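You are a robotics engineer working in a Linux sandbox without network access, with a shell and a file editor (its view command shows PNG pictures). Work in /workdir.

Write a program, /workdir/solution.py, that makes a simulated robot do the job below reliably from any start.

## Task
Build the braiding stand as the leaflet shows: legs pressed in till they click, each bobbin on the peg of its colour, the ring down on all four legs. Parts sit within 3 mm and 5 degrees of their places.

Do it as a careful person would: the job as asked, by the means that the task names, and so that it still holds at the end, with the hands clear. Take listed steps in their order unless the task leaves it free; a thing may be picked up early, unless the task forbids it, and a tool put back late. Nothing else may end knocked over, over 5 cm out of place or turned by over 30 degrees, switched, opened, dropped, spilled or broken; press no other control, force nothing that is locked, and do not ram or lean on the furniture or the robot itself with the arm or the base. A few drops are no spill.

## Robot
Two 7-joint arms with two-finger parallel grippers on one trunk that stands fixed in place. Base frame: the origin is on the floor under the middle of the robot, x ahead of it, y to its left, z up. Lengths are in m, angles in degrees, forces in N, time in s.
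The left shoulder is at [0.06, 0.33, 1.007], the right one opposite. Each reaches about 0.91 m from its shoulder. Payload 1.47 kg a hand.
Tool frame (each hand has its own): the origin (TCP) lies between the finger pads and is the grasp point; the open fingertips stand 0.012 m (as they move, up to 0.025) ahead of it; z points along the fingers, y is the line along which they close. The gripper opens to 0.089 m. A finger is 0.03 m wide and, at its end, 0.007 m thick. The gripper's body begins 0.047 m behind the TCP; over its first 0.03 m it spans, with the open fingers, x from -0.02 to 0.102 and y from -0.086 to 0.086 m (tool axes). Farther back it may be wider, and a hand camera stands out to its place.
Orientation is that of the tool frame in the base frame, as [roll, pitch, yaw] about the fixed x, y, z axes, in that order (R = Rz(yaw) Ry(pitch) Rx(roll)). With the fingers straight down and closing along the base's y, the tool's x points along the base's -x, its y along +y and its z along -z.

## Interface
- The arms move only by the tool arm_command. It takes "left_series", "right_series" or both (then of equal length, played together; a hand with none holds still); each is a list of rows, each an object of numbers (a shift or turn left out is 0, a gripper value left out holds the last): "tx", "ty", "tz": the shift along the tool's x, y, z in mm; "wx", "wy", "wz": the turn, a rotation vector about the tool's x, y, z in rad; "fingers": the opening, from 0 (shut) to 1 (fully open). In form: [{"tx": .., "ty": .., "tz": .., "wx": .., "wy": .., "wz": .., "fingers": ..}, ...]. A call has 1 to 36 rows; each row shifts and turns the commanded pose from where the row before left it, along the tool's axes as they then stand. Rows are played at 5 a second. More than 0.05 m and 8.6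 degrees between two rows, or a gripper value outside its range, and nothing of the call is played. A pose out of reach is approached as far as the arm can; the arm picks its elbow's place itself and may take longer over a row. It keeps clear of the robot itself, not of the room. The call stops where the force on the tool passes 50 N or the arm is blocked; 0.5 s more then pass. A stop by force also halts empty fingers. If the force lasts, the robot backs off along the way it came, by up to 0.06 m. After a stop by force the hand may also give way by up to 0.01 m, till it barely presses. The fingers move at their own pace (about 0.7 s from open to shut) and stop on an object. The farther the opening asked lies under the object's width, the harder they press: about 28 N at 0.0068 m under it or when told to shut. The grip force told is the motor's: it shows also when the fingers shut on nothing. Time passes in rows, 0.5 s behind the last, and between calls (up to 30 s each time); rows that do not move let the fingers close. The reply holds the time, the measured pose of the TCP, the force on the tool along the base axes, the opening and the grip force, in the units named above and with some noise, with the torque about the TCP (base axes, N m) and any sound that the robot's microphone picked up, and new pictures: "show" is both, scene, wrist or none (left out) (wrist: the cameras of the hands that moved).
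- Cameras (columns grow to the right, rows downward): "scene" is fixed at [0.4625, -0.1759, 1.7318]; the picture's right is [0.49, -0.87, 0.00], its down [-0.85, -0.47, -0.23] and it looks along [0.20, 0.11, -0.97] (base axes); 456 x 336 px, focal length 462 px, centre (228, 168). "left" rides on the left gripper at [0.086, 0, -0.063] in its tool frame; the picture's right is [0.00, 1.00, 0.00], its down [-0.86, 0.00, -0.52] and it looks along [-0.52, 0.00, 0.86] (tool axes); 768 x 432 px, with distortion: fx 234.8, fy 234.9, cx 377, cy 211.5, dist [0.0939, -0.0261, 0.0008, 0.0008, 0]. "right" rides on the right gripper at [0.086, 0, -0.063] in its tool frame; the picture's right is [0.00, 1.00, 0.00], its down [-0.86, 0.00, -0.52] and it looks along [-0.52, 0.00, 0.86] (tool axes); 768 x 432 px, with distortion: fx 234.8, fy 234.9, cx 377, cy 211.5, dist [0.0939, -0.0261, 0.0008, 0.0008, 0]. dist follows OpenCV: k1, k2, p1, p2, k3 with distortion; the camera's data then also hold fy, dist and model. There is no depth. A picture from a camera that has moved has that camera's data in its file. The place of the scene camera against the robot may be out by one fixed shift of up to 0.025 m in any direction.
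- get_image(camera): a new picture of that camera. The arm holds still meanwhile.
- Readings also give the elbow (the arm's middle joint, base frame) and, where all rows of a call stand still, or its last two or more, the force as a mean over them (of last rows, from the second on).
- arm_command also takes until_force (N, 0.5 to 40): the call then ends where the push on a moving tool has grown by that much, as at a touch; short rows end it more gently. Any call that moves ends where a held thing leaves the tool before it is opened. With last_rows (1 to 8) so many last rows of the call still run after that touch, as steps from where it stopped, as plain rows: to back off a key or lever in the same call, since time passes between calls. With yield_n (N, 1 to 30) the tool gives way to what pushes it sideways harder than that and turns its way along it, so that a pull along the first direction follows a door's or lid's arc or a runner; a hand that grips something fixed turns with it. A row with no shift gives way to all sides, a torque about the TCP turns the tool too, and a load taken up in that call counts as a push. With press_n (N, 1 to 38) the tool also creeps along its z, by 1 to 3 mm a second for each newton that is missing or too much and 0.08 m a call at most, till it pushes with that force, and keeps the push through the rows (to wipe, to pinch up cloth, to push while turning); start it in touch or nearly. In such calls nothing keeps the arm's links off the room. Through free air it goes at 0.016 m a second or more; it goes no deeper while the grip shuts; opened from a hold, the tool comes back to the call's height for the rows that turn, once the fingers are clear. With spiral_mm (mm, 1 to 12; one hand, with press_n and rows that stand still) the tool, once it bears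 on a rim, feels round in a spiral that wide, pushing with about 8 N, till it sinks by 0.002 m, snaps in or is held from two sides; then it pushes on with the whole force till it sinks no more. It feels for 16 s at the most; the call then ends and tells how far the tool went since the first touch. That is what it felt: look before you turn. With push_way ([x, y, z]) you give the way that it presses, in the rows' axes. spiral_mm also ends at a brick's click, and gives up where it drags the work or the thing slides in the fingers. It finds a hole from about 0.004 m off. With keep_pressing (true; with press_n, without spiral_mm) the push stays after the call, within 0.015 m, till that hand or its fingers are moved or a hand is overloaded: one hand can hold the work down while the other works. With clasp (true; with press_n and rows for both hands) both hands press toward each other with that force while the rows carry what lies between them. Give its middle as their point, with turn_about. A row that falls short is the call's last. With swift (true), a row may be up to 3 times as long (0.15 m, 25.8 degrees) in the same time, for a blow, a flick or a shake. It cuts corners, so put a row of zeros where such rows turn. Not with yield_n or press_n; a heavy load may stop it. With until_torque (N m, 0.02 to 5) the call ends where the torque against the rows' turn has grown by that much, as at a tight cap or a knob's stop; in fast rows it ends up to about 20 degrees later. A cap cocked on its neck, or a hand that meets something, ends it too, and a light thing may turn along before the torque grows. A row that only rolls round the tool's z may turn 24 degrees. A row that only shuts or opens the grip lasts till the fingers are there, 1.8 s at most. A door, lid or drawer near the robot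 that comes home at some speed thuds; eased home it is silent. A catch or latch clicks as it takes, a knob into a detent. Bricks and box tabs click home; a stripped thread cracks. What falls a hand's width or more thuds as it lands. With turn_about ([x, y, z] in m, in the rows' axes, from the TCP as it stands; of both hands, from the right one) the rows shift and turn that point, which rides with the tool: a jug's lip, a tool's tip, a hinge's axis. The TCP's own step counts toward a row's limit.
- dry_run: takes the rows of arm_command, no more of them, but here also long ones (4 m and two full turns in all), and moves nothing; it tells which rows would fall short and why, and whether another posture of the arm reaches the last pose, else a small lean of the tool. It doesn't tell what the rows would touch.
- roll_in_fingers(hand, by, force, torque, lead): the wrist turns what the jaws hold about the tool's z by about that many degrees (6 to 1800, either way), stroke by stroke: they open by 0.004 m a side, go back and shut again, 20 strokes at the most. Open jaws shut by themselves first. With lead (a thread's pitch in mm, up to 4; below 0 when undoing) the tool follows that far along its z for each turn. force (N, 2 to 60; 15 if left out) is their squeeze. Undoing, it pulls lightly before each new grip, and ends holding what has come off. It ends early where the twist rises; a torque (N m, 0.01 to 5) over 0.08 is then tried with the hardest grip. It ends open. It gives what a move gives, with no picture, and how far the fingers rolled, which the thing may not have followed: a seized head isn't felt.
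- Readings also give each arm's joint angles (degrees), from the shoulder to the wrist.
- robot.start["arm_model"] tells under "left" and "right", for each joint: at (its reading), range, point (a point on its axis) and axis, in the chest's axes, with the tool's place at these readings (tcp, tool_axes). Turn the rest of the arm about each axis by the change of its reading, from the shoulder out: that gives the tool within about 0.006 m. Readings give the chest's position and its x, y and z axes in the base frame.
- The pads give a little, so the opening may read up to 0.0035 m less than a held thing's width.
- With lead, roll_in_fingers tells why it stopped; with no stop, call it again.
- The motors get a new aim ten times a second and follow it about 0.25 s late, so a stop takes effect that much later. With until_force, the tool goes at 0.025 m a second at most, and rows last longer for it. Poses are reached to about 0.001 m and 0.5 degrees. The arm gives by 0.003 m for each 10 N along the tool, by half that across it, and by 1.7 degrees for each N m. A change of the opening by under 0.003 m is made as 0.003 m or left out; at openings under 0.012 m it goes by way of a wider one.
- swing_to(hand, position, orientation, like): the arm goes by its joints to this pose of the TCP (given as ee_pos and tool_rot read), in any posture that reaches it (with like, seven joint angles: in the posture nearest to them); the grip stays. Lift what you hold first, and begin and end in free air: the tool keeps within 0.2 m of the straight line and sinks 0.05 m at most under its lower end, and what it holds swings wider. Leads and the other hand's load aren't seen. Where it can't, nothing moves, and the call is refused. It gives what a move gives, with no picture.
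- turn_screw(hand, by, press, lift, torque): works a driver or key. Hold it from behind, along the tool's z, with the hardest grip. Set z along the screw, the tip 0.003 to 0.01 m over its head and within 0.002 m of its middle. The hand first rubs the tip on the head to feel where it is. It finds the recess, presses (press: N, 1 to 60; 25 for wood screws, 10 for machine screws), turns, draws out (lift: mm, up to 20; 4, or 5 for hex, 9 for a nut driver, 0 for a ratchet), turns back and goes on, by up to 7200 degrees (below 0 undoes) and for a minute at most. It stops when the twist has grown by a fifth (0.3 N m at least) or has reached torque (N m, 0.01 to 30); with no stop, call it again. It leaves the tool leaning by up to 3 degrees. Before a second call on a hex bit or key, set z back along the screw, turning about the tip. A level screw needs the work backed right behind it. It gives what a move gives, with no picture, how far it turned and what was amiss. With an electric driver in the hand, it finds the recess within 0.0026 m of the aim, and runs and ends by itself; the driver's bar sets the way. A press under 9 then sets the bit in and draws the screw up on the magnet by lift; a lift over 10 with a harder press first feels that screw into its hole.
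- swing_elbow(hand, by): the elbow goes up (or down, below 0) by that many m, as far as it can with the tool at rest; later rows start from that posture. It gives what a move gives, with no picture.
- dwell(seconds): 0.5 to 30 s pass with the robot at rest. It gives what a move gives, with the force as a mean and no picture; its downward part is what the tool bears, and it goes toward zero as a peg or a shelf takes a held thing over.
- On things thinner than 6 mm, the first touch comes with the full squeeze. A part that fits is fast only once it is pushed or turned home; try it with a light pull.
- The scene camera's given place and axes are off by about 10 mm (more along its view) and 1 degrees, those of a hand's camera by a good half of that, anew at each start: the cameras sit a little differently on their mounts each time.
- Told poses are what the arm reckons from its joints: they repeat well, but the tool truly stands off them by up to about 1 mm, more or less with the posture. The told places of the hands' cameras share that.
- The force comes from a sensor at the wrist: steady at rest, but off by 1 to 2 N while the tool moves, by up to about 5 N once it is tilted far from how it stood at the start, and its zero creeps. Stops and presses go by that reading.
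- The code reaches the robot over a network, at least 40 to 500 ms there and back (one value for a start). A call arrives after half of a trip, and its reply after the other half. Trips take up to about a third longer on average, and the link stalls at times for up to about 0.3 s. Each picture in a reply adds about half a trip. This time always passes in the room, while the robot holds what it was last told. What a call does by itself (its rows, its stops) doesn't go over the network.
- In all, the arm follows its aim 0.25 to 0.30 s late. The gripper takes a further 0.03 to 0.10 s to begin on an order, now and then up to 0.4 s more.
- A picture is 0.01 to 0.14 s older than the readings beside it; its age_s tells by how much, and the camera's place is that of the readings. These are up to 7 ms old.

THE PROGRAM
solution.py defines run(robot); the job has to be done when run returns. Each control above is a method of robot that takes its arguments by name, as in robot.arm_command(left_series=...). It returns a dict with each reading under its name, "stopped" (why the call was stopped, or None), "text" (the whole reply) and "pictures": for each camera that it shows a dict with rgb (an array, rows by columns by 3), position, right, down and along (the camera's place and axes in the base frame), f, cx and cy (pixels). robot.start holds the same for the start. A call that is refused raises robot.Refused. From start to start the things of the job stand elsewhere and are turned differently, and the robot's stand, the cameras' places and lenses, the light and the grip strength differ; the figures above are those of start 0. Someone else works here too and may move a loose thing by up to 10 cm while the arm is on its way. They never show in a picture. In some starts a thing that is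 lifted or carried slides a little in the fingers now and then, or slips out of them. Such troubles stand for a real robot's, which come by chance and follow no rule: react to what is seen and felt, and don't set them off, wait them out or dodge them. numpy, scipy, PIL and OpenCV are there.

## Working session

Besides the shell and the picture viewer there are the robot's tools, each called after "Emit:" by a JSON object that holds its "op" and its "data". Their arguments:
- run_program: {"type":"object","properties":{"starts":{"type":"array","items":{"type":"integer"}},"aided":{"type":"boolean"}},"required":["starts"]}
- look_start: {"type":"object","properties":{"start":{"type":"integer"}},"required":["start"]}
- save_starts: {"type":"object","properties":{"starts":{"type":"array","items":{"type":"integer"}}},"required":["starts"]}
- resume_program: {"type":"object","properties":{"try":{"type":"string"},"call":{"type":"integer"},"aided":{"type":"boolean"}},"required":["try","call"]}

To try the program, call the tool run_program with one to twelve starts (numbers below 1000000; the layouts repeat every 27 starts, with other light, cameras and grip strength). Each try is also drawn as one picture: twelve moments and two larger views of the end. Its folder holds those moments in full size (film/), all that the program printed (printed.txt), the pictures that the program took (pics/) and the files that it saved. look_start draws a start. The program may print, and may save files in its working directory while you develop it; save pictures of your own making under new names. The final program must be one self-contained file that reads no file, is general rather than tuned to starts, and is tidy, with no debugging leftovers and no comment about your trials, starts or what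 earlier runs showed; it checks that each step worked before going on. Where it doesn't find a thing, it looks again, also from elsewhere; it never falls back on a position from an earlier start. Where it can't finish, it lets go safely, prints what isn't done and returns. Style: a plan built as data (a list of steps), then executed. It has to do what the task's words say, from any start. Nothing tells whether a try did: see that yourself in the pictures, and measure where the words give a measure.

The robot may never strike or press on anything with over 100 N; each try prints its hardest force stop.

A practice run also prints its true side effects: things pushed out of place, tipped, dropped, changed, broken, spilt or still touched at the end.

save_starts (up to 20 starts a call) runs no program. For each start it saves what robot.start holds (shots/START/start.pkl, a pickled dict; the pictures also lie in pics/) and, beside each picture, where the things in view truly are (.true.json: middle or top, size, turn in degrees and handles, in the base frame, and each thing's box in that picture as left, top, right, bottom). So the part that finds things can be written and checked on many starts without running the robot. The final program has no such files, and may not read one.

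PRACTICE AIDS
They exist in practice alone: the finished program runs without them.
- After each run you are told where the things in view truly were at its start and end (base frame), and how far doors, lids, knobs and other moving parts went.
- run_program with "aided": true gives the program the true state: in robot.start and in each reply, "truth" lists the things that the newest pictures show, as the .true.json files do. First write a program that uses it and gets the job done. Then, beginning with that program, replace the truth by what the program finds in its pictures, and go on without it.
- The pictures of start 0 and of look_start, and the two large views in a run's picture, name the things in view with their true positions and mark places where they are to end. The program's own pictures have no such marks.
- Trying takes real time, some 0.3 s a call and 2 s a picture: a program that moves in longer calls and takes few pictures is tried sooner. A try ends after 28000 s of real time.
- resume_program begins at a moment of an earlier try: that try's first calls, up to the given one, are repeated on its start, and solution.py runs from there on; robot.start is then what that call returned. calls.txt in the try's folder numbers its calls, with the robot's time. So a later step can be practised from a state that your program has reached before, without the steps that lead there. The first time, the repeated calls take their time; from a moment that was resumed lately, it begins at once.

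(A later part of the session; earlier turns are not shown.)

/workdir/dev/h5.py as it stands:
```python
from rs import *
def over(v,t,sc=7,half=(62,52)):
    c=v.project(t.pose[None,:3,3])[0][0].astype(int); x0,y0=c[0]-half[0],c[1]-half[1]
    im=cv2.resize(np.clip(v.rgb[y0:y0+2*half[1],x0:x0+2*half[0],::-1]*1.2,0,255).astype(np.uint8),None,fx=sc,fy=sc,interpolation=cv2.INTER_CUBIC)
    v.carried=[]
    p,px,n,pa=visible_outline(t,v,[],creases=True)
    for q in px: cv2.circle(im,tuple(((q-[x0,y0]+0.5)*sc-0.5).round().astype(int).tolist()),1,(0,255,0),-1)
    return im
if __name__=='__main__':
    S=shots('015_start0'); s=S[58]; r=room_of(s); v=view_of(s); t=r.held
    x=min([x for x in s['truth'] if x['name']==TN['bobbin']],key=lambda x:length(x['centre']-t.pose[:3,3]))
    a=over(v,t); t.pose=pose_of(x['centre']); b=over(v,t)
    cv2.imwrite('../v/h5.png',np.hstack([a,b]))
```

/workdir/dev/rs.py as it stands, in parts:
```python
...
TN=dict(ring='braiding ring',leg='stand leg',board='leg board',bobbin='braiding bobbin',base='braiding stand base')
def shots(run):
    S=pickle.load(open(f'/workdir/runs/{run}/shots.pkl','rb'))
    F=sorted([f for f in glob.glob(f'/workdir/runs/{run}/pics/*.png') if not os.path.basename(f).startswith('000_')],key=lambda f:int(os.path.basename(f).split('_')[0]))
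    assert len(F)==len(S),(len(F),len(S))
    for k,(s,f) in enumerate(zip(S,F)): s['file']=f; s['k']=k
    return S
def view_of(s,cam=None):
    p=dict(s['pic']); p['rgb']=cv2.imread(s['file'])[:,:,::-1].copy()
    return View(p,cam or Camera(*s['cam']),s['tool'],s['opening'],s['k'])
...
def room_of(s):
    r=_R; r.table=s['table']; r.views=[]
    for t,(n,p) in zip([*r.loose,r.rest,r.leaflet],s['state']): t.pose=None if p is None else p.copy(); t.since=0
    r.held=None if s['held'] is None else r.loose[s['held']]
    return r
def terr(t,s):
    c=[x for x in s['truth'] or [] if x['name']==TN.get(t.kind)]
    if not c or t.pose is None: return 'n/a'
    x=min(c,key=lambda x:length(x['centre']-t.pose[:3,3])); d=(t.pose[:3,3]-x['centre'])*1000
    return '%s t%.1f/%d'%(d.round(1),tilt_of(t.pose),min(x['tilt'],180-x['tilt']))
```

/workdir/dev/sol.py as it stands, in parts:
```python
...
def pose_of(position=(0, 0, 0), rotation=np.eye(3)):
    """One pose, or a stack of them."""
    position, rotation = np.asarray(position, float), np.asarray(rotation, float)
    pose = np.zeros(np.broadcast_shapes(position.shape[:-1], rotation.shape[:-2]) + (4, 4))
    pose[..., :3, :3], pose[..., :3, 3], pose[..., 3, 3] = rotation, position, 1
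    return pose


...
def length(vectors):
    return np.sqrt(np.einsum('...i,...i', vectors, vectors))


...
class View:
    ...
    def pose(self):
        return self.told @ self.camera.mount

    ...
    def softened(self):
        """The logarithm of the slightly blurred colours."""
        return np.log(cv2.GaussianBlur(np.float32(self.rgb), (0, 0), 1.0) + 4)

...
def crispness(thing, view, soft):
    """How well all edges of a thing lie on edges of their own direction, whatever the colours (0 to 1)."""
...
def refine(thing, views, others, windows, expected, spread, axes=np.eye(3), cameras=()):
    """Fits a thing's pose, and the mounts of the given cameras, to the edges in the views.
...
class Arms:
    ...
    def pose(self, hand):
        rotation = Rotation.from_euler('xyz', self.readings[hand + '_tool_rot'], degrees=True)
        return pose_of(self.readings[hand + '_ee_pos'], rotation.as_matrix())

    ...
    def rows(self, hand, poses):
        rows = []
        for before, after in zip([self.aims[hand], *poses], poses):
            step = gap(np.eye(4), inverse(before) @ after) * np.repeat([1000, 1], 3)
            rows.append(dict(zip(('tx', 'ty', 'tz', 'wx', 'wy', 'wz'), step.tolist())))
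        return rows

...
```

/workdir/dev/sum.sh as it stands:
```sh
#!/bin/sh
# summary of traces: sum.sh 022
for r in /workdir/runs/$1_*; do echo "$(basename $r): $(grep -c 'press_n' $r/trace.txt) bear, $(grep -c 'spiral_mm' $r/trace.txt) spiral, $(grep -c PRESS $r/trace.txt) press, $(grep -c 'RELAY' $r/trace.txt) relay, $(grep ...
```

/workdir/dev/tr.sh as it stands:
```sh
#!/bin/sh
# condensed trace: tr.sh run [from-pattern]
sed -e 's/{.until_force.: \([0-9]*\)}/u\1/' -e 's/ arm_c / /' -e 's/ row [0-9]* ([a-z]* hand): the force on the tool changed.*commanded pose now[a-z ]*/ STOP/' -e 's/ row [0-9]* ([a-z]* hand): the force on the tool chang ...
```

Emit:
{"op": "run_program", "data": {"starts": [1,6,12,15,16,21,22], "aided": true}}

```text
start 1: the program ran to its end; ended at 501 s after 284 calls; force stops 0; side effects: none; picture: runs/023_start1/film.png
truly, at the start (base frame, m): braiding stand base middle [0.662, -0.104, 0.763], turned -95.0 degrees; braiding bobbin middle [0.689, 0.086, 0.771], turned 10.0 degrees; braiding bobbin middle [0.52, -0.12, 0.76], turned -177.0 degrees; braiding bobbin middle [0.583, 0.21, 0.764], turned -72.0 degrees; braiding bobbin middle [0.631, 0.086, 0.771], turned -40.0 degrees; braiding ring middle [0.647, -0.324, 0.776], turned -85.0 degrees; stand leg middle [0.573, 0.156, 0.813], turned -90.0 degrees; stand leg middle [0.631, 0.156, 0.813], turned -90.0 degrees; stand leg middle [0.689, 0.156, 0.813], turned -90.0 degrees; stand leg middle [0.747, 0.156, 0.813], turned -90.0 degrees; leg board middle [0.66, 0.12, 0.755], turned -90.0 degrees; spool pack middle [0.572, 0.425, 0.759], turned -95.0 degrees; spool pack middle [0.66, 0.425, 0.759], turned -84.0 degrees; spool pack middle [0.572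, 0.519, 0.759], turned -86.0 degrees
truly, at the end (base frame, m): braiding stand base middle [0.661, -0.103, 0.763], turned -95.0 degrees; braiding bobbin middle [0.594, -0.023, 0.784], turned -8.0 degrees; braiding bobbin middle [0.582, -0.17, 0.784], turned 179.0 degrees; braiding bobbin middle [0.729, -0.183, 0.784], turned -105.0 degrees; braiding bobbin middle [0.742, -0.036, 0.784], turned -75.0 degrees; braiding ring middle [0.662, -0.103, 0.858], turned -95.0 degrees; stand leg middle [0.704, -0.068, 0.807], turned -105.0 degrees; stand leg middle [0.619, -0.139, 0.807], turned -122.0 degrees; stand leg middle [0.697, -0.146, 0.807], turned -143.0 degrees; stand leg middle [0.626, -0.061, 0.807], turned -112.0 degrees; spool pack middle [0.572, 0.425, 0.759], turned -95.0 degrees; spool pack middle [0.572, 0.519, 0.759], turned -86.0 degrees; ring rest middle [0.647, -0.324, 0.753], turned -85.0 degrees; spool pack middle [0.66, 0.425, 0.759], turned -84.0 degrees; calculator middle [0.3, -0.58, 0.81], turned 174.0 degrees; mat middle [0.66, 0.472, 0.742], turned -90.0 degrees
put the green bobbin on its peg: things are not quite as they seemed.
put the blue bobbin on its peg: things are not quite as they seemed.
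The stand is built.

start 6: the program ran to its end; ended at 579 s after 298 calls; force stops 0; side effects: none; picture: runs/023_start6/film.png
truly, at the start (base frame, m): braiding stand base middle [0.657, -0.157, 0.763], turned -95.0 degrees; braiding bobbin middle [0.689, 0.036, 0.771], turned 10.0 degrees; braiding bobbin middle [0.734, 0.177, 0.76], turned -131.0 degrees; braiding bobbin middle [0.744, -0.037, 0.758], turned 173.0 degrees; braiding bobbin middle [0.631, 0.036, 0.771], turned -40.0 degrees; braiding ring middle [0.633, -0.395, 0.776], turned -86.0 degrees; stand leg middle [0.573, 0.106, 0.813], turned -90.0 degrees; stand leg middle [0.631, 0.106, 0.813], turned -90.0 degrees; stand leg middle [0.689, 0.106, 0.813], turned -90.0 degrees; stand leg middle [0.747, 0.106, 0.813], turned -90.0 degrees; spool pack middle [0.572, 0.375, 0.759], turned -95.0 degrees; leg board middle [0.66, 0.07, 0.755], turned -90.0 degrees; spool pack middle [0.66, 0.375, 0.759], turned -84.0 degrees; spool pack middle [0.572, 0.469, 0.759], turned -86.0 degrees; mat middle [0.66, 0.422, 0.742], turned -90.0 degrees; spool pack middle [0.66, 0.469, 0.759], turned -92.0 degrees
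truly, at the end (base frame, m): 
The stand is built.

start 12: the program ran to its end; ended at 600 s after 300 calls; force stops 0; side effects: none; picture: runs/023_start12/film.png
truly, at the start (base frame, m): braiding stand base middle [0.675, -0.092, 0.763], turned -93.0 degrees; braiding bobbin middle [0.688, 0.086, 0.771], turned 10.0 degrees; braiding bobbin middle [0.521, 0.034, 0.76], turned -24.0 degrees; braiding bobbin middle [0.81, 0.037, 0.758], turned 58.0 degrees; braiding bobbin middle [0.63, 0.086, 0.771], turned -40.0 degrees; braiding ring middle [0.643, -0.358, 0.776], turned -80.0 degrees; stand leg middle [0.571, 0.156, 0.813], turned -90.0 degrees; stand leg middle [0.629, 0.156, 0.813], turned -90.0 degrees; stand leg middle [0.687, 0.156, 0.813], turned -90.0 degrees; stand leg middle [0.745, 0.157, 0.813], turned -90.0 degrees; spool pack middle [0.572, 0.425, 0.759], turned -95.0 degrees; leg board middle [0.659, 0.12, 0.755], turned -90.0 degrees
truly, at the end (base frame, m): braiding stand base middle [0.675, -0.092, 0.763], turned -93.0 degrees; braiding bobbin middle [0.605, -0.014, 0.784], turned 0.0 degrees; braiding bobbin middle [0.597, -0.162, 0.784], turned -49.0 degrees; braiding bobbin middle [0.745, -0.169, 0.784], turned 40.0 degrees; braiding bobbin middle [0.753, -0.021, 0.784], turned -76.0 degrees; braiding ring middle [0.675, -0.092, 0.858], turned -93.0 degrees; stand leg middle [0.716, -0.055, 0.807], turned -111.0 degrees; stand leg middle [0.634, -0.129, 0.807], turned -110.0 degrees; stand leg middle [0.638, -0.051, 0.807], turned -110.0 degrees; stand leg middle [0.712, -0.133, 0.807], turned -115.0 degrees; spool pack middle [0.572, 0.425, 0.759], turned -95.0 degrees; spool pack middle [0.572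, 0.519, 0.759], turned -86.0 degrees; ring rest middle [0.643, -0.358, 0.753], turned -80.0 degrees; spool pack middle [0.66, 0.425, 0.759], turned -84.0 degrees; calculator middle [0.3, -0.58, 0.81], turned 174.0 degrees; mat middle [0.66, 0.472, 0.742], turned -90.0 degrees
The stand is built.

start 15: the program ran to its end; ended at 646 s after 299 calls; force stops 0; side effects: none; picture: runs/023_start15/film.png
truly, at the start (base frame, m): braiding stand base middle [0.66, -0.05, 0.763], turned -90.0 degrees; braiding bobbin middle [0.689, 0.136, 0.771], turned 10.0 degrees; braiding bobbin middle [0.81, 0.176, 0.76], turned 99.0 degrees; braiding bobbin middle [0.766, 0.08, 0.764], turned 88.0 degrees; braiding bobbin middle [0.631, 0.136, 0.771], turned -40.0 degrees; braiding ring middle [0.652, -0.257, 0.776], turned -89.0 degrees; stand leg middle [0.573, 0.206, 0.813], turned -90.0 degrees; stand leg middle [0.631, 0.206, 0.813], turned -90.0 degrees; stand leg middle [0.689, 0.206, 0.813], turned -90.0 degrees; stand leg middle [0.747, 0.206, 0.813], turned -90.0 degrees; ring rest middle [0.652, -0.257, 0.753], turned -89.0 degrees; leg board middle [0.66, 0.17, 0.755], turned -90.0 degrees; spool pack middle [0.572, 0.475, 0.759], turned -95.0 degrees
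truly, at the end (base frame, m): braiding stand base middle [0.66, -0.05, 0.763], turned -90.0 degrees; braiding bobbin middle [0.69, 0.137, 0.771], turned 10.0 degrees; braiding bobbin middle [0.586, -0.124, 0.784], turned -88.0 degrees; braiding bobbin middle [0.734, -0.124, 0.784], turned -175.0 degrees; braiding bobbin middle [0.734, 0.024, 0.784], turned -85.0 degrees; braiding ring middle [0.652, -0.257, 0.776], turned -89.0 degrees; stand leg middle [0.699, -0.089, 0.807], turned -108.0 degrees; stand leg middle [0.699, -0.011, 0.807], turned -98.0 degrees; stand leg middle [0.621, -0.089, 0.807], turned -110.0 degrees; stand leg middle [0.621, -0.011, 0.807], turned -101.0 degrees; leg board middle [0.66, 0.17, 0.755], turned -90.0 degrees; calculator middle [0.3, -0.53, 0.81], turned 174.0 degrees; leaflet middle [0.967, -0.065, 0.873], turned -92.0 degrees; ring rest middle [0.652, -0.257, 0.753], turned -89.0 degrees; spool pack middle [0.66, 0.475, 0.759], turned -84.0 degrees; clasp tin middle [0.748, 0.475, 0.756], turned -90.0 degrees
put the green bobbin on its peg: the fingers were stopped on the way to the green bobbin.
put the blue bobbin on its peg: things are not quite as they seemed.
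put the yellow bobbin on its peg: things are not quite as they seemed.
put the yellow bobbin on its peg: things are not quite as they seemed.
put the yellow bobbin on its peg: the yellow bobbin is not where it was.
put the red bobbin on its peg: there is no way to bring the red bobbin to its place.
put the red bobbin on its peg: there is no way to bring the red bobbin to its place.
put the red bobbin on its peg: there is no way to bring the red bobbin to its place.
put the red bobbin on its peg: there is no way to bring the red bobbin to its place.
put the red bobbin on its peg: there is no way to bring the red bobbin to its place.
put the red bobbin on its peg: there is no way to bring the red bobbin to its place.
put the red bobbin on its peg: there is no way to bring the red bobbin to its place.
put the red bobbin on its peg: there is no way to bring the red bobbin to its place.
While clearing up: there is no way to bring the red bobbin to its place.
While clearing up: there is no way to bring the red bobbin to its place.
While clearing up: there is no way to bring the red bobbin to its place.
Not done: put the red bobbin on its peg; check the legs and the bobbins; put the ring down on the legs; check the whole stand; take the hands away.

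start 16: the program ran to its end; ended at 489 s after 277 calls; force stops 0; side effects: none; picture: runs/023_start16/film.png
truly, at the start (base frame, m): braiding stand base middle [0.667, -0.154, 0.763], turned -92.0 degrees; braiding bobbin middle [0.689, 0.036, 0.771], turned 10.0 degrees; braiding bobbin middle [0.521, 0.162, 0.76], turned -129.0 degrees; braiding bobbin middle [0.741, -0.02, 0.764], turned 175.0 degrees; braiding bobbin middle [0.631, 0.036, 0.771], turned -40.0 degrees; braiding ring middle [0.682, -0.375, 0.776], turned -85.0 degrees; stand leg middle [0.573, 0.106, 0.813], turned -90.0 degrees; stand leg middle [0.631, 0.106, 0.813], turned -90.0 degrees; stand leg middle [0.689, 0.106, 0.813], turned -90.0 degrees; stand leg middle [0.747, 0.106, 0.813], turned -90.0 degrees; spool pack middle [0.572, 0.375, 0.759], turned -95.0 degrees; spool pack middle [0.66, 0.375, 0.759], turned -84.0 degrees; spool pack middle [0.572, 0.469, 0.759], turned -86.0 degrees; leg board middle [0.66, 0.07, 0.755], turned -90.0 degrees; mat middle [0.66, 0.422, 0.742], turned -90.0 degrees; spool pack middle [0.66, 0.469, 0.759], turned -92.0 degrees
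truly, at the end (base frame, m): braiding stand base middle [0.666, -0.154, 0.763], turned -92.0 degrees; braiding bobbin middle [0.596, -0.077, 0.784], turned 1.0 degrees; braiding bobbin middle [0.59, -0.226, 0.784], turned 166.0 degrees; braiding bobbin middle [0.738, -0.231, 0.784], turned -89.0 degrees; braiding bobbin middle [0.743, -0.083, 0.784], turned -65.0 degrees; braiding ring middle [0.667, -0.154, 0.858], turned -92.0 degrees; stand leg middle [0.704, -0.195, 0.807], turned -116.0 degrees; stand leg middle [0.707, -0.117, 0.807], turned -111.0 degrees; stand leg middle [0.626, -0.192, 0.807], turned -125.0 degrees; stand leg middle [0.629, -0.114, 0.807], turned -109.0 degrees; spool pack middle [0.572, 0.375, 0.759], turned -95.0 degrees; spool pack middle [0.572, 0.469, 0.759], turned -86.0 degrees; spool pack middle [0.66, 0.375, 0.759], turned -84.0 degrees; spool pack middle [0.66, 0.469, 0.759], turned -92.0 degrees; mat middle [0.66, 0.422, 0.742], turned -90.0 degrees; ring rest middle [0.682, -0.375, 0.753], turned -85.0 degrees
The stand is built.

start 21: the program ran to its end; ended at 744 s after 344 calls; force stops 0; side effects: none; picture: runs/023_start21/film.png
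truly, at the start (base frame, m): braiding stand base middle [0.65, -0.151, 0.763], turned -90.0 degrees; braiding bobbin middle [0.689, 0.036, 0.771], turned 10.0 degrees; braiding bobbin middle [0.542, 0.182, 0.76], turned 124.0 degrees; braiding bobbin middle [0.767, -0.027, 0.758], turned 177.0 degrees; braiding bobbin middle [0.631, 0.036, 0.771], turned -40.0 degrees; braiding ring middle [0.67, -0.362, 0.776], turned -89.0 degrees; stand leg middle [0.573, 0.106, 0.813], turned -90.0 degrees; stand leg middle [0.631, 0.106, 0.813], turned -90.0 degrees; stand leg middle [0.689, 0.106, 0.813], turned -90.0 degrees; stand leg middle [0.747, 0.106, 0.813], turned -90.0 degrees; ring rest middle [0.67, -0.362, 0.753], turned -89.0 degrees; spool pack middle [0.572, 0.375, 0.759], turned -95.0 degrees; spool pack middle [0.66, 0.375, 0.759], turned -84.0 degrees; leaflet middle [0.945, -0.175, 0.873], turned -89.0 degrees; leg board middle [0.66, 0.07, 0.755], turned -90.0 degrees; spool pack middle [0.572, 0.469, 0.759], turned -86.0 degrees
truly, at the end (base frame, m): 
put the green bobbin on its peg: the green bobbin has slipped out of the fingers.
The stand is built.

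start 22: the program ran to its end; ended at 617 s after 304 calls; force stops 0; side effects: none; picture: runs/023_start22/film.png
truly, at the start (base frame, m): braiding stand base middle [0.664, -0.11, 0.763], turned -98.0 degrees; braiding bobbin middle [0.689, 0.086, 0.771], turned 10.0 degrees; braiding bobbin middle [0.553, 0.003, 0.758], turned 1.0 degrees; braiding bobbin middle [0.75, 0.053, 0.771], turned 88.0 degrees; braiding bobbin middle [0.631, 0.086, 0.771], turned -40.0 degrees; braiding ring middle [0.629, -0.358, 0.776], turned -68.0 degrees; stand leg middle [0.573, 0.156, 0.813], turned -90.0 degrees; stand leg middle [0.631, 0.156, 0.813], turned -90.0 degrees; stand leg middle [0.689, 0.156, 0.813], turned -90.0 degrees; stand leg middle [0.747, 0.156, 0.813], turned -90.0 degrees; spool pack middle [0.572, 0.425, 0.759], turned -95.0 degrees; spool pack middle [0.66, 0.425, 0.759], turned -84.0 degrees; spool pack middle [0.572, 0.519, 0.759], turned -86.0 degrees; mat middle [0.66, 0.472, 0.742], turned -90.0 degrees; clasp tin middle [0.748, 0.425, 0.756], turned -90.0 degrees; leg board middle [0.66, 0.12, 0.755], turned -90.0 degrees
truly, at the end (base frame, m): braiding stand base middle [0.664, -0.11, 0.763], turned -98.0 degrees; braiding bobbin middle [0.601, -0.027, 0.784], turned -1.0 degrees; braiding bobbin middle [0.581, -0.174, 0.784], turned 126.0 degrees; braiding bobbin middle [0.728, -0.193, 0.784], turned 86.0 degrees; braiding bobbin middle [0.748, -0.046, 0.784], turned -74.0 degrees; braiding ring middle [0.665, -0.11, 0.858], turned -98.0 degrees; stand leg middle [0.708, -0.077, 0.807], turned -101.0 degrees; stand leg middle [0.621, -0.143, 0.807], turned -119.0 degrees; stand leg middle [0.698, -0.154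, 0.807], turned -127.0 degrees; stand leg middle [0.631, -0.066, 0.807], turned -113.0 degrees; spool pack middle [0.572, 0.425, 0.759], turned -95.0 degrees; ring rest middle [0.629, -0.358, 0.753], turned -68.0 degrees; spool pack middle [0.572, 0.519, 0.759], turned -86.0 degrees; spool pack middle [0.66, 0.425, 0.759], turned -84.0 degrees; calculator middle [0.3, -0.58, 0.81], turned 174.0 degrees; mat middle [0.66, 0.472, 0.742], turned -90.0 degrees
put the blue bobbin on its peg: things are not quite as they seemed.
The stand is built.
```

```bash
/workdir/dev/sum.sh 023; sort -k2 -n /tmp/mem.log | tail -1
```

```text
023_start1: 1 bear, 0 spiral, 0 press, 0 relay, 0 lost, real 724.
023_start12: 2 bear, 0 spiral, 0 press, 2 relay, 0 lost, real 846.
023_start15: 4 bear, 1 spiral, 0 press, 2 relay, 1 lost, real 1022
023_start16: 2 bear, 0 spiral, 0 press, 0 relay, 0 lost, real 695.
023_start21: 3 bear, 0 spiral, 0 press, 5 relay, 0 lost, real 1004
023_start22: 3 bear, 0 spiral, 0 press, 2 relay, 0 lost, real 891.
023_start6: 3 bear, 0 spiral, 0 press, 2 relay, 0 lost, real 829.
01:49:54 2044
```

```bash
cd /workdir; dev/tr.sh 023_start15 | sed -n '/== put the green/,$p' | grep -v " swing " | cut -c1-170 | sed 's/ F \[[^]]*\]//' | grep -E "^ |==|DRY|STOP" | head -90; tail -2 runs/023_start6/trace.txt | cut -c1-200
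```

```text
== put the green bobbin on its peg
 CHOOSE green bobbin right cost 8.6 final [.7559 .0816 .7777|-34.3 39.8 19.0] [.7251 -.1301 .7979|44.9 50.0 0.1] .0356
 look 34 green bobbin err[-2.2 0.8 0.6] t16.3/17
 look 35 green bobbin err[-2.4 1.4 0.6] t15.2/17
145 279s r 5 u6 [.7554 .0807 .7863|-32.4 39.9 16.1] o43.2 J STOP
 look 36 
 MISHAP the fingers were stopped on the way to the green bobbin
 find 1 green bobbin LOST
 look 37 
 find 2 green bobbin LOST
 look 38 
 find 3 green bobbin err[-2.5 2.6 -0.2] t16.5/17
 CHOOSE green bobbin left cost 13.6 RELAY [.7620 .0879 .7776|-75.0 33.5 0.0] [.6483 .2077 .8036|0.0 50.0 0.0] .0356
 look 39 green bobbin err[-2.6 2.5 -0.3] t16.8/17
 look 40 green bobbin err[-2.8 0.9 0.8] t15.7/17
 held 41 0.65 green bobbin err[-2.9 1.1 4.8] t15.7/14 chg [-0.8 -0.5 2.2 0. -0. -0. ]
 look 41 
 CHOOSE green bobbin left cost 13.0 RELAY [.7615 .0861 .8294|-74.9 34.3 -0.4] [.6486 .2082 .8014|2.6 50.0 -0.0] .0357
 held 42 0.67 green bobbin err[-2.7 -1.6 4.9] t0.2/2 chg [0.2 0.1 0.4 0. -0. -0. ]
 look 42 
173 346s l 10 u3 [.6483 .2080 .8055|2.7 49.9 -0.3] o35.7 J STOP
 look 43 green bobbin err[-1.6 -1.8 0.9] t0.0/0
 CHOOSE green bobbin right cost 3.3 final [.6561 .2059 .8078|45.0 40.0 -0.0] [.7306 -.1294 .8028|60.0 40.1 0.0] .0356
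 look 44 green bobbin err[-1.9 -0.9 0.9] t0.0/0
 look 45 green bobbin err[-2.2 -0.4 0.9] t0.0/0
 held 46 0.65 green bobbin err[-1.8 0.8 3. ] t0.2/0 chg [-0.4 1.5 2.6 -0. -0. -0. ]
 look 46 
 CHOOSE green bobbin right cost 1.7 final [.6553 .2070 .8572|45.3 40.2 -0.1] [.7323 -.1277 .7979|60.0 40.0 -0.0] 0.036
 held 47 0.73 green bobbin err[-2.3 -0.8 1.8] t0.2/0 chg [-0.5 -0.3 -1.2 -0. 0. 0. ]
 look 47 base err[-2.4 0.3 0.7] t0.0/0 y0.3
 held 48 0.72 green bobbin err[-2.5 -0.5 0.9] t0.2/0 chg [0.1 -0.2 -0.3 -0. 0. 0. ]
 look 48 base err[-2.6 -0.2 0.6] t0.2/0 y0.3
 slide_in [.7313 -.1277 .7995|60.4 40.1 -0.2]
195 395s r 18 u8 [.7311 -.1276 .8200|60.3 39.8 -0.3] o36.0 J STOP
197 399s r 13 u4 [.7314 -.1286 .8001|60.4 40.2 -0.6] o36.0 J STOP
 look 49 base err[-2.6 -0.1 0.6] t0.2/0 y0.3; green bobbin err[-2.2 0.1 1.5] t0.0/0
== put the blue bobbin on its peg
 CHOOSE blue bobbin left cost 3.1 final [.6256 .1383 .7878|-15.0 40.0 0.0] [.7294 .0273 .8007|-60.1 40.1 0.2] .0356
 look 50 blue bobbin err[-3.5 0.3 0.9] t0.1/0
 look 51 blue bobbin err[-3.3 0.6 0.8] t0.1/0
 held 52 0.56 blue bobbin err[-4.9 1.6 -9.3] t0.3/0 chg [-0.4 -0. -10.1 0. 0. -0. ]
 look 52 
 CHOOSE blue bobbin left cost 1.0 final [.6244 .1375 .8377|-14.7 39.9 -0.4] [.7295 .0270 .8108|-59.1 40.1 0.2] .0357
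 held 53 0.72 blue bobbin err[-1.7 0.1 4.7] t0.1/1 chg [0.7 -3.2 13.4 0. -0. 0. ]
 look 53 base err[-2.5 1.2 2.3] t0.1/0 y0.3
 MISHAP things are not quite as they seemed
 CHOOSE blue bobbin left cost 2.0 final [.7291 .0268 .9052|-59.4 40.1 0.1] [.7292 .0314 .7988|-58.9 40.0 -0.1] .0357
 held 54 0.77 blue bobbin err[-2.5 0.2 3.3] t0.2/1 chg [0.3 -0. -1. 0. 0. 0. ]
 look 54 base err[-2.3 0.9 2.4] t0.1/0 y0.3
 held 55 0.79 blue bobbin err[-2.1 0.1 3. ] t0.1/0 chg [0. 0.2 0.1 0. 0. 0. ]
 look 55 base err[-2.4 0.7 2.7] t0.2/0 y0.2
 slide_in [.7292 .0304 .8002|-59.0 39.9 -0.1]
222 448s l 18 u8 [.7299 .0302 .8007|-59.0 39.9 -0.1] o35.7 J STOP
 look 56 base err[-2.5 0.7 2.6] t0.2/0 y0.2; blue bobbin err[-2.4 1. 3.4] t0.0/0
== put the yellow bobbin on its peg
 CHOOSE yellow bobbin left cost 2.9 final [.8046 .1791 .7769|-15.0 40.0 0.0] [.5809 -.1223 .8024|-30.1 39.9 0.1] .0356
 look 57 yellow bobbin err[-2.6 0.9 0.9] t0.0/0
 look 58 yellow bobbin err[-2.5 0.2 1. ] t0.0/0
 held 59 0.62 yellow bobbin err[-1.6 0.1 3.1] t0.1/0 chg [1.4 -1.2 2.3 0. 0. 0. ]
 look 59 
 CHOOSE yellow bobbin left cost 1.2 final [.8039 .1771 .8267|-15.4 40.1 -0.0] [.5801 -.1206 .8001|-34.1 39.9 0.1] .0357
 held 60 0.58 yellow bobbin err[-4. 2.3 -2.5] t0.4/1 chg [-2. 2.1 -6.1 0. 0. 0. ]
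 look 60 base err[-2. 2.3 2.3] t0.1/0 y0.2
 MISHAP things are not quite as they seemed
 CHOOSE yellow bobbin left cost 1.0 final [.5804 -.1205 .9402|-34.1 39.7 0.3] [.5821 -.1230 .8059|25.9 40.1 0.1] .0357
 held 61 0.57 yellow bobbin err[-9.2 -3.3 -3.4] t22.2/1 chg [-5.7 -2.7 -0.5 -9.6 19.8 0.1]
 look 61 base err[-2. 1.6 2.4] t0.1/0 y0.2
 MISHAP things are not quite as they seemed
 CHOOSE yellow bobbin left cost 1.3 final [.5826 -.1224 .9398|25.7 39.9 0.3] [.5812 -.1208 .8067|-34.1 62.0 0.0] .0357
 held 62 0.7 yellow bobbin err[-6.6 4.4 -5.6] t0.2/22 chg [0.2 -0.1 0. -0. -0. -0. ]
 look 62 base err[-2.6 2.4 2.2] t0.1/0 y0.2
 held 63 0.71 yellow bobbin err[-6.2 3.5 -6.3] t0.2/22 chg [0.3 -0.4 -0.6 0. -0. -0. ]
 look 63 base err[-2.9 1.7 2.9] t0.1/0 y0.2
 slide_in [.5796 -.1201 .8076|-34.1 62.1 0.0]
249 498s l 18 u8 [.5795 -.1199 .8243|-34.0 61.9 -0.2] o35.7 J STOP
251 502s l 13 u4 [.5791 -.1201 .8238|-34.2 62.9 -0.1] o35.7 J STOP
252 504s l 16 u16 [.5805 -.1207 .8212|-34.4 63.9 0.2] o35.7 J STOP
 look 64 base err[-3. 1.7 2.5] t0.1/0 y0.2; ?yellow bobbin LOST LOST yellow bobbin
 MISHAP the yellow bobbin is not where it was
 find 1 yellow bobbin LOST
 look 65 
 find 2 yellow bobbin err[0.3 -1.9 -1.9] t90.0/86
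 CHOOSE yellow bobbin right cost 17.4 final [.5985 -.1524 .7870|122.4 -33.8 -37.0] [.5776 -.1258 .8062|15.0 50.0 0.0] .0356
 look 66 ?yellow bobbin err[0.3 -1.9 -1.9] t90.0/86
 look 67 yellow bobbin err[0.3 -1.5 0.2] t90.0/86
 held 68 0.64 yellow bobbin err[-0.5 -2. 2.7] t90.0/86 chg [-2.2 -0.5 2.4 0. 0. -0. ]
 look 68 
 CHOOSE yellow bobbin right cost 0.3 final [.5990 -.1516 .8393|120.9 -33.7 -37.3] [.5781 -.1283 .8040|23.1 49.9 -0.1] 0.036
 held 69 0.76 yellow bobbin err[-4.6 0.7 1.5] t0.1/4 chg [-1. 1.1 1.4 -0. -0. -0. ]
 look 69 base err[-2.1 1.2 0.7] t0.0/0 y0.3
298 578s swing l 0  [0.4595 0.3599 1.0204|-14.9 35.1 -0.1] o88.7 F [ 0.  -0.2 -0.6] J [-10 -37   1 153  26  33 -42] 
real 829.8694322109222 cpu 99.082785913
```

View /workdir/runs/023_start6/film.png

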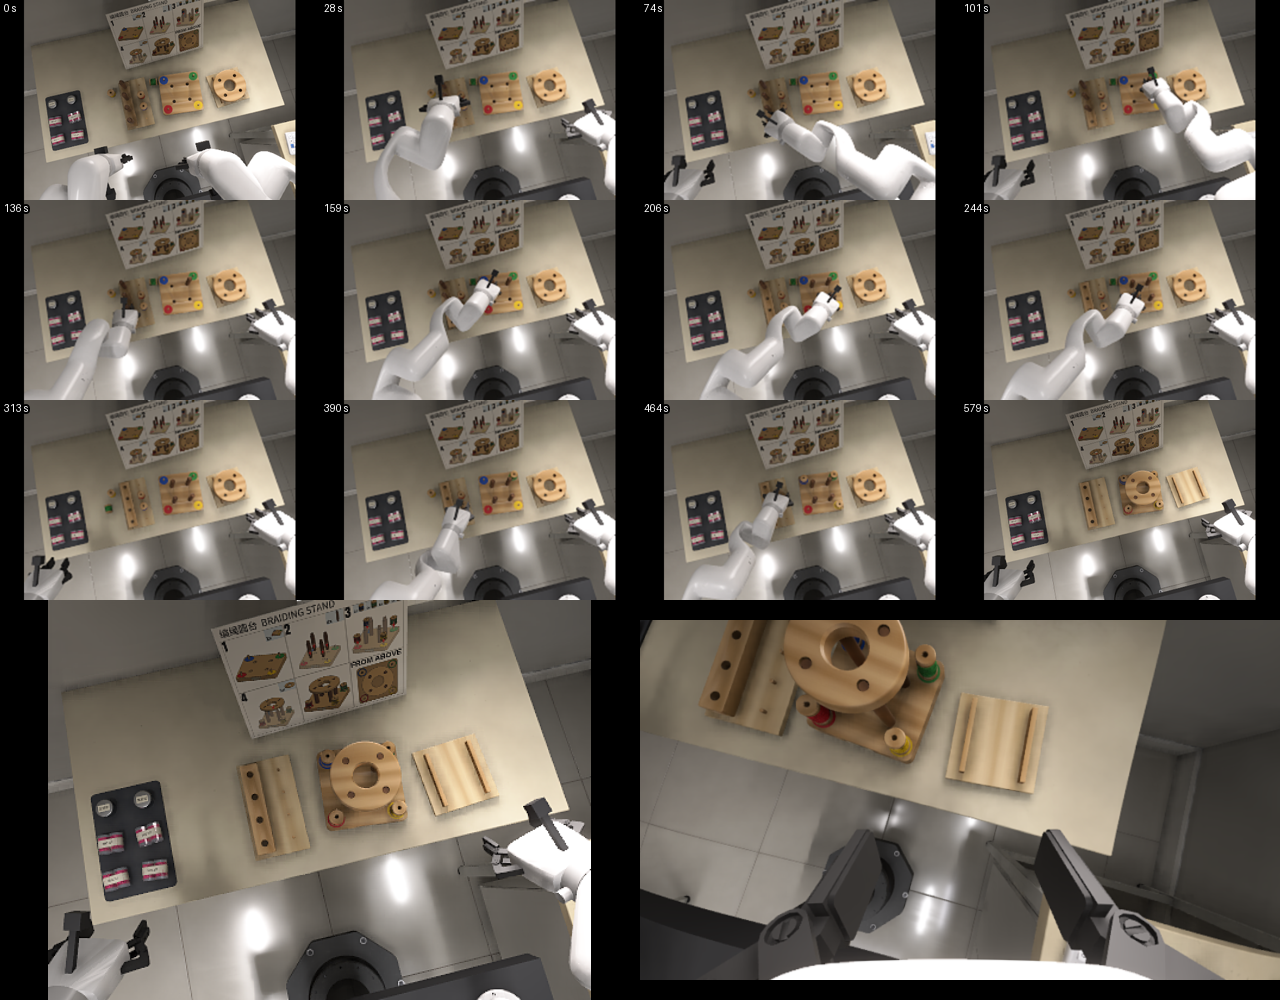

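```bash
cd /workdir/dev; cat > h6.py <<'EOF'
from h5 import *
S=shots('023_start15'); rows=[]
for k in (52,60,61):
    s=S[k]; r=room_of(s); v=view_of(s); t=r.held
    x=min([x for x in s['truth'] if x['name']==TN['bobbin']],key=lambda x:length(x['centre']-t.pose[:3,3]))
    fit=t.pose.copy(); soft=v.softened(); v.carried=[]
    c0=crispness(t,v,soft); a=over(v,t,4,(80,75))
    t.pose=pose_of(x['centre']+np.array([-0.002,0.001,0.002])); refine(t,[v],[],(3,2),t.pose,[0.001]*3+[0.002]*3); c1=crispness(t,v,soft); b=over(v,t,4,(80,75)); print(k,c0,c1,terr(t,s))
    rows.append(np.vstack([a,b]))
cv2.imwrite('../v/h6.png',np.hstack(rows))
EOF
python3 h6.py
```

```text
52 0.6051516 0.60932773 [-2.   0.4  2.6] t0.0/0
60 0.63009936 0.72555524 [-2.1  0.6  3.2] t0.0/1
61 0.71012634 0.6258367 [-1.9  0.9  1.5] t0.0/1
```

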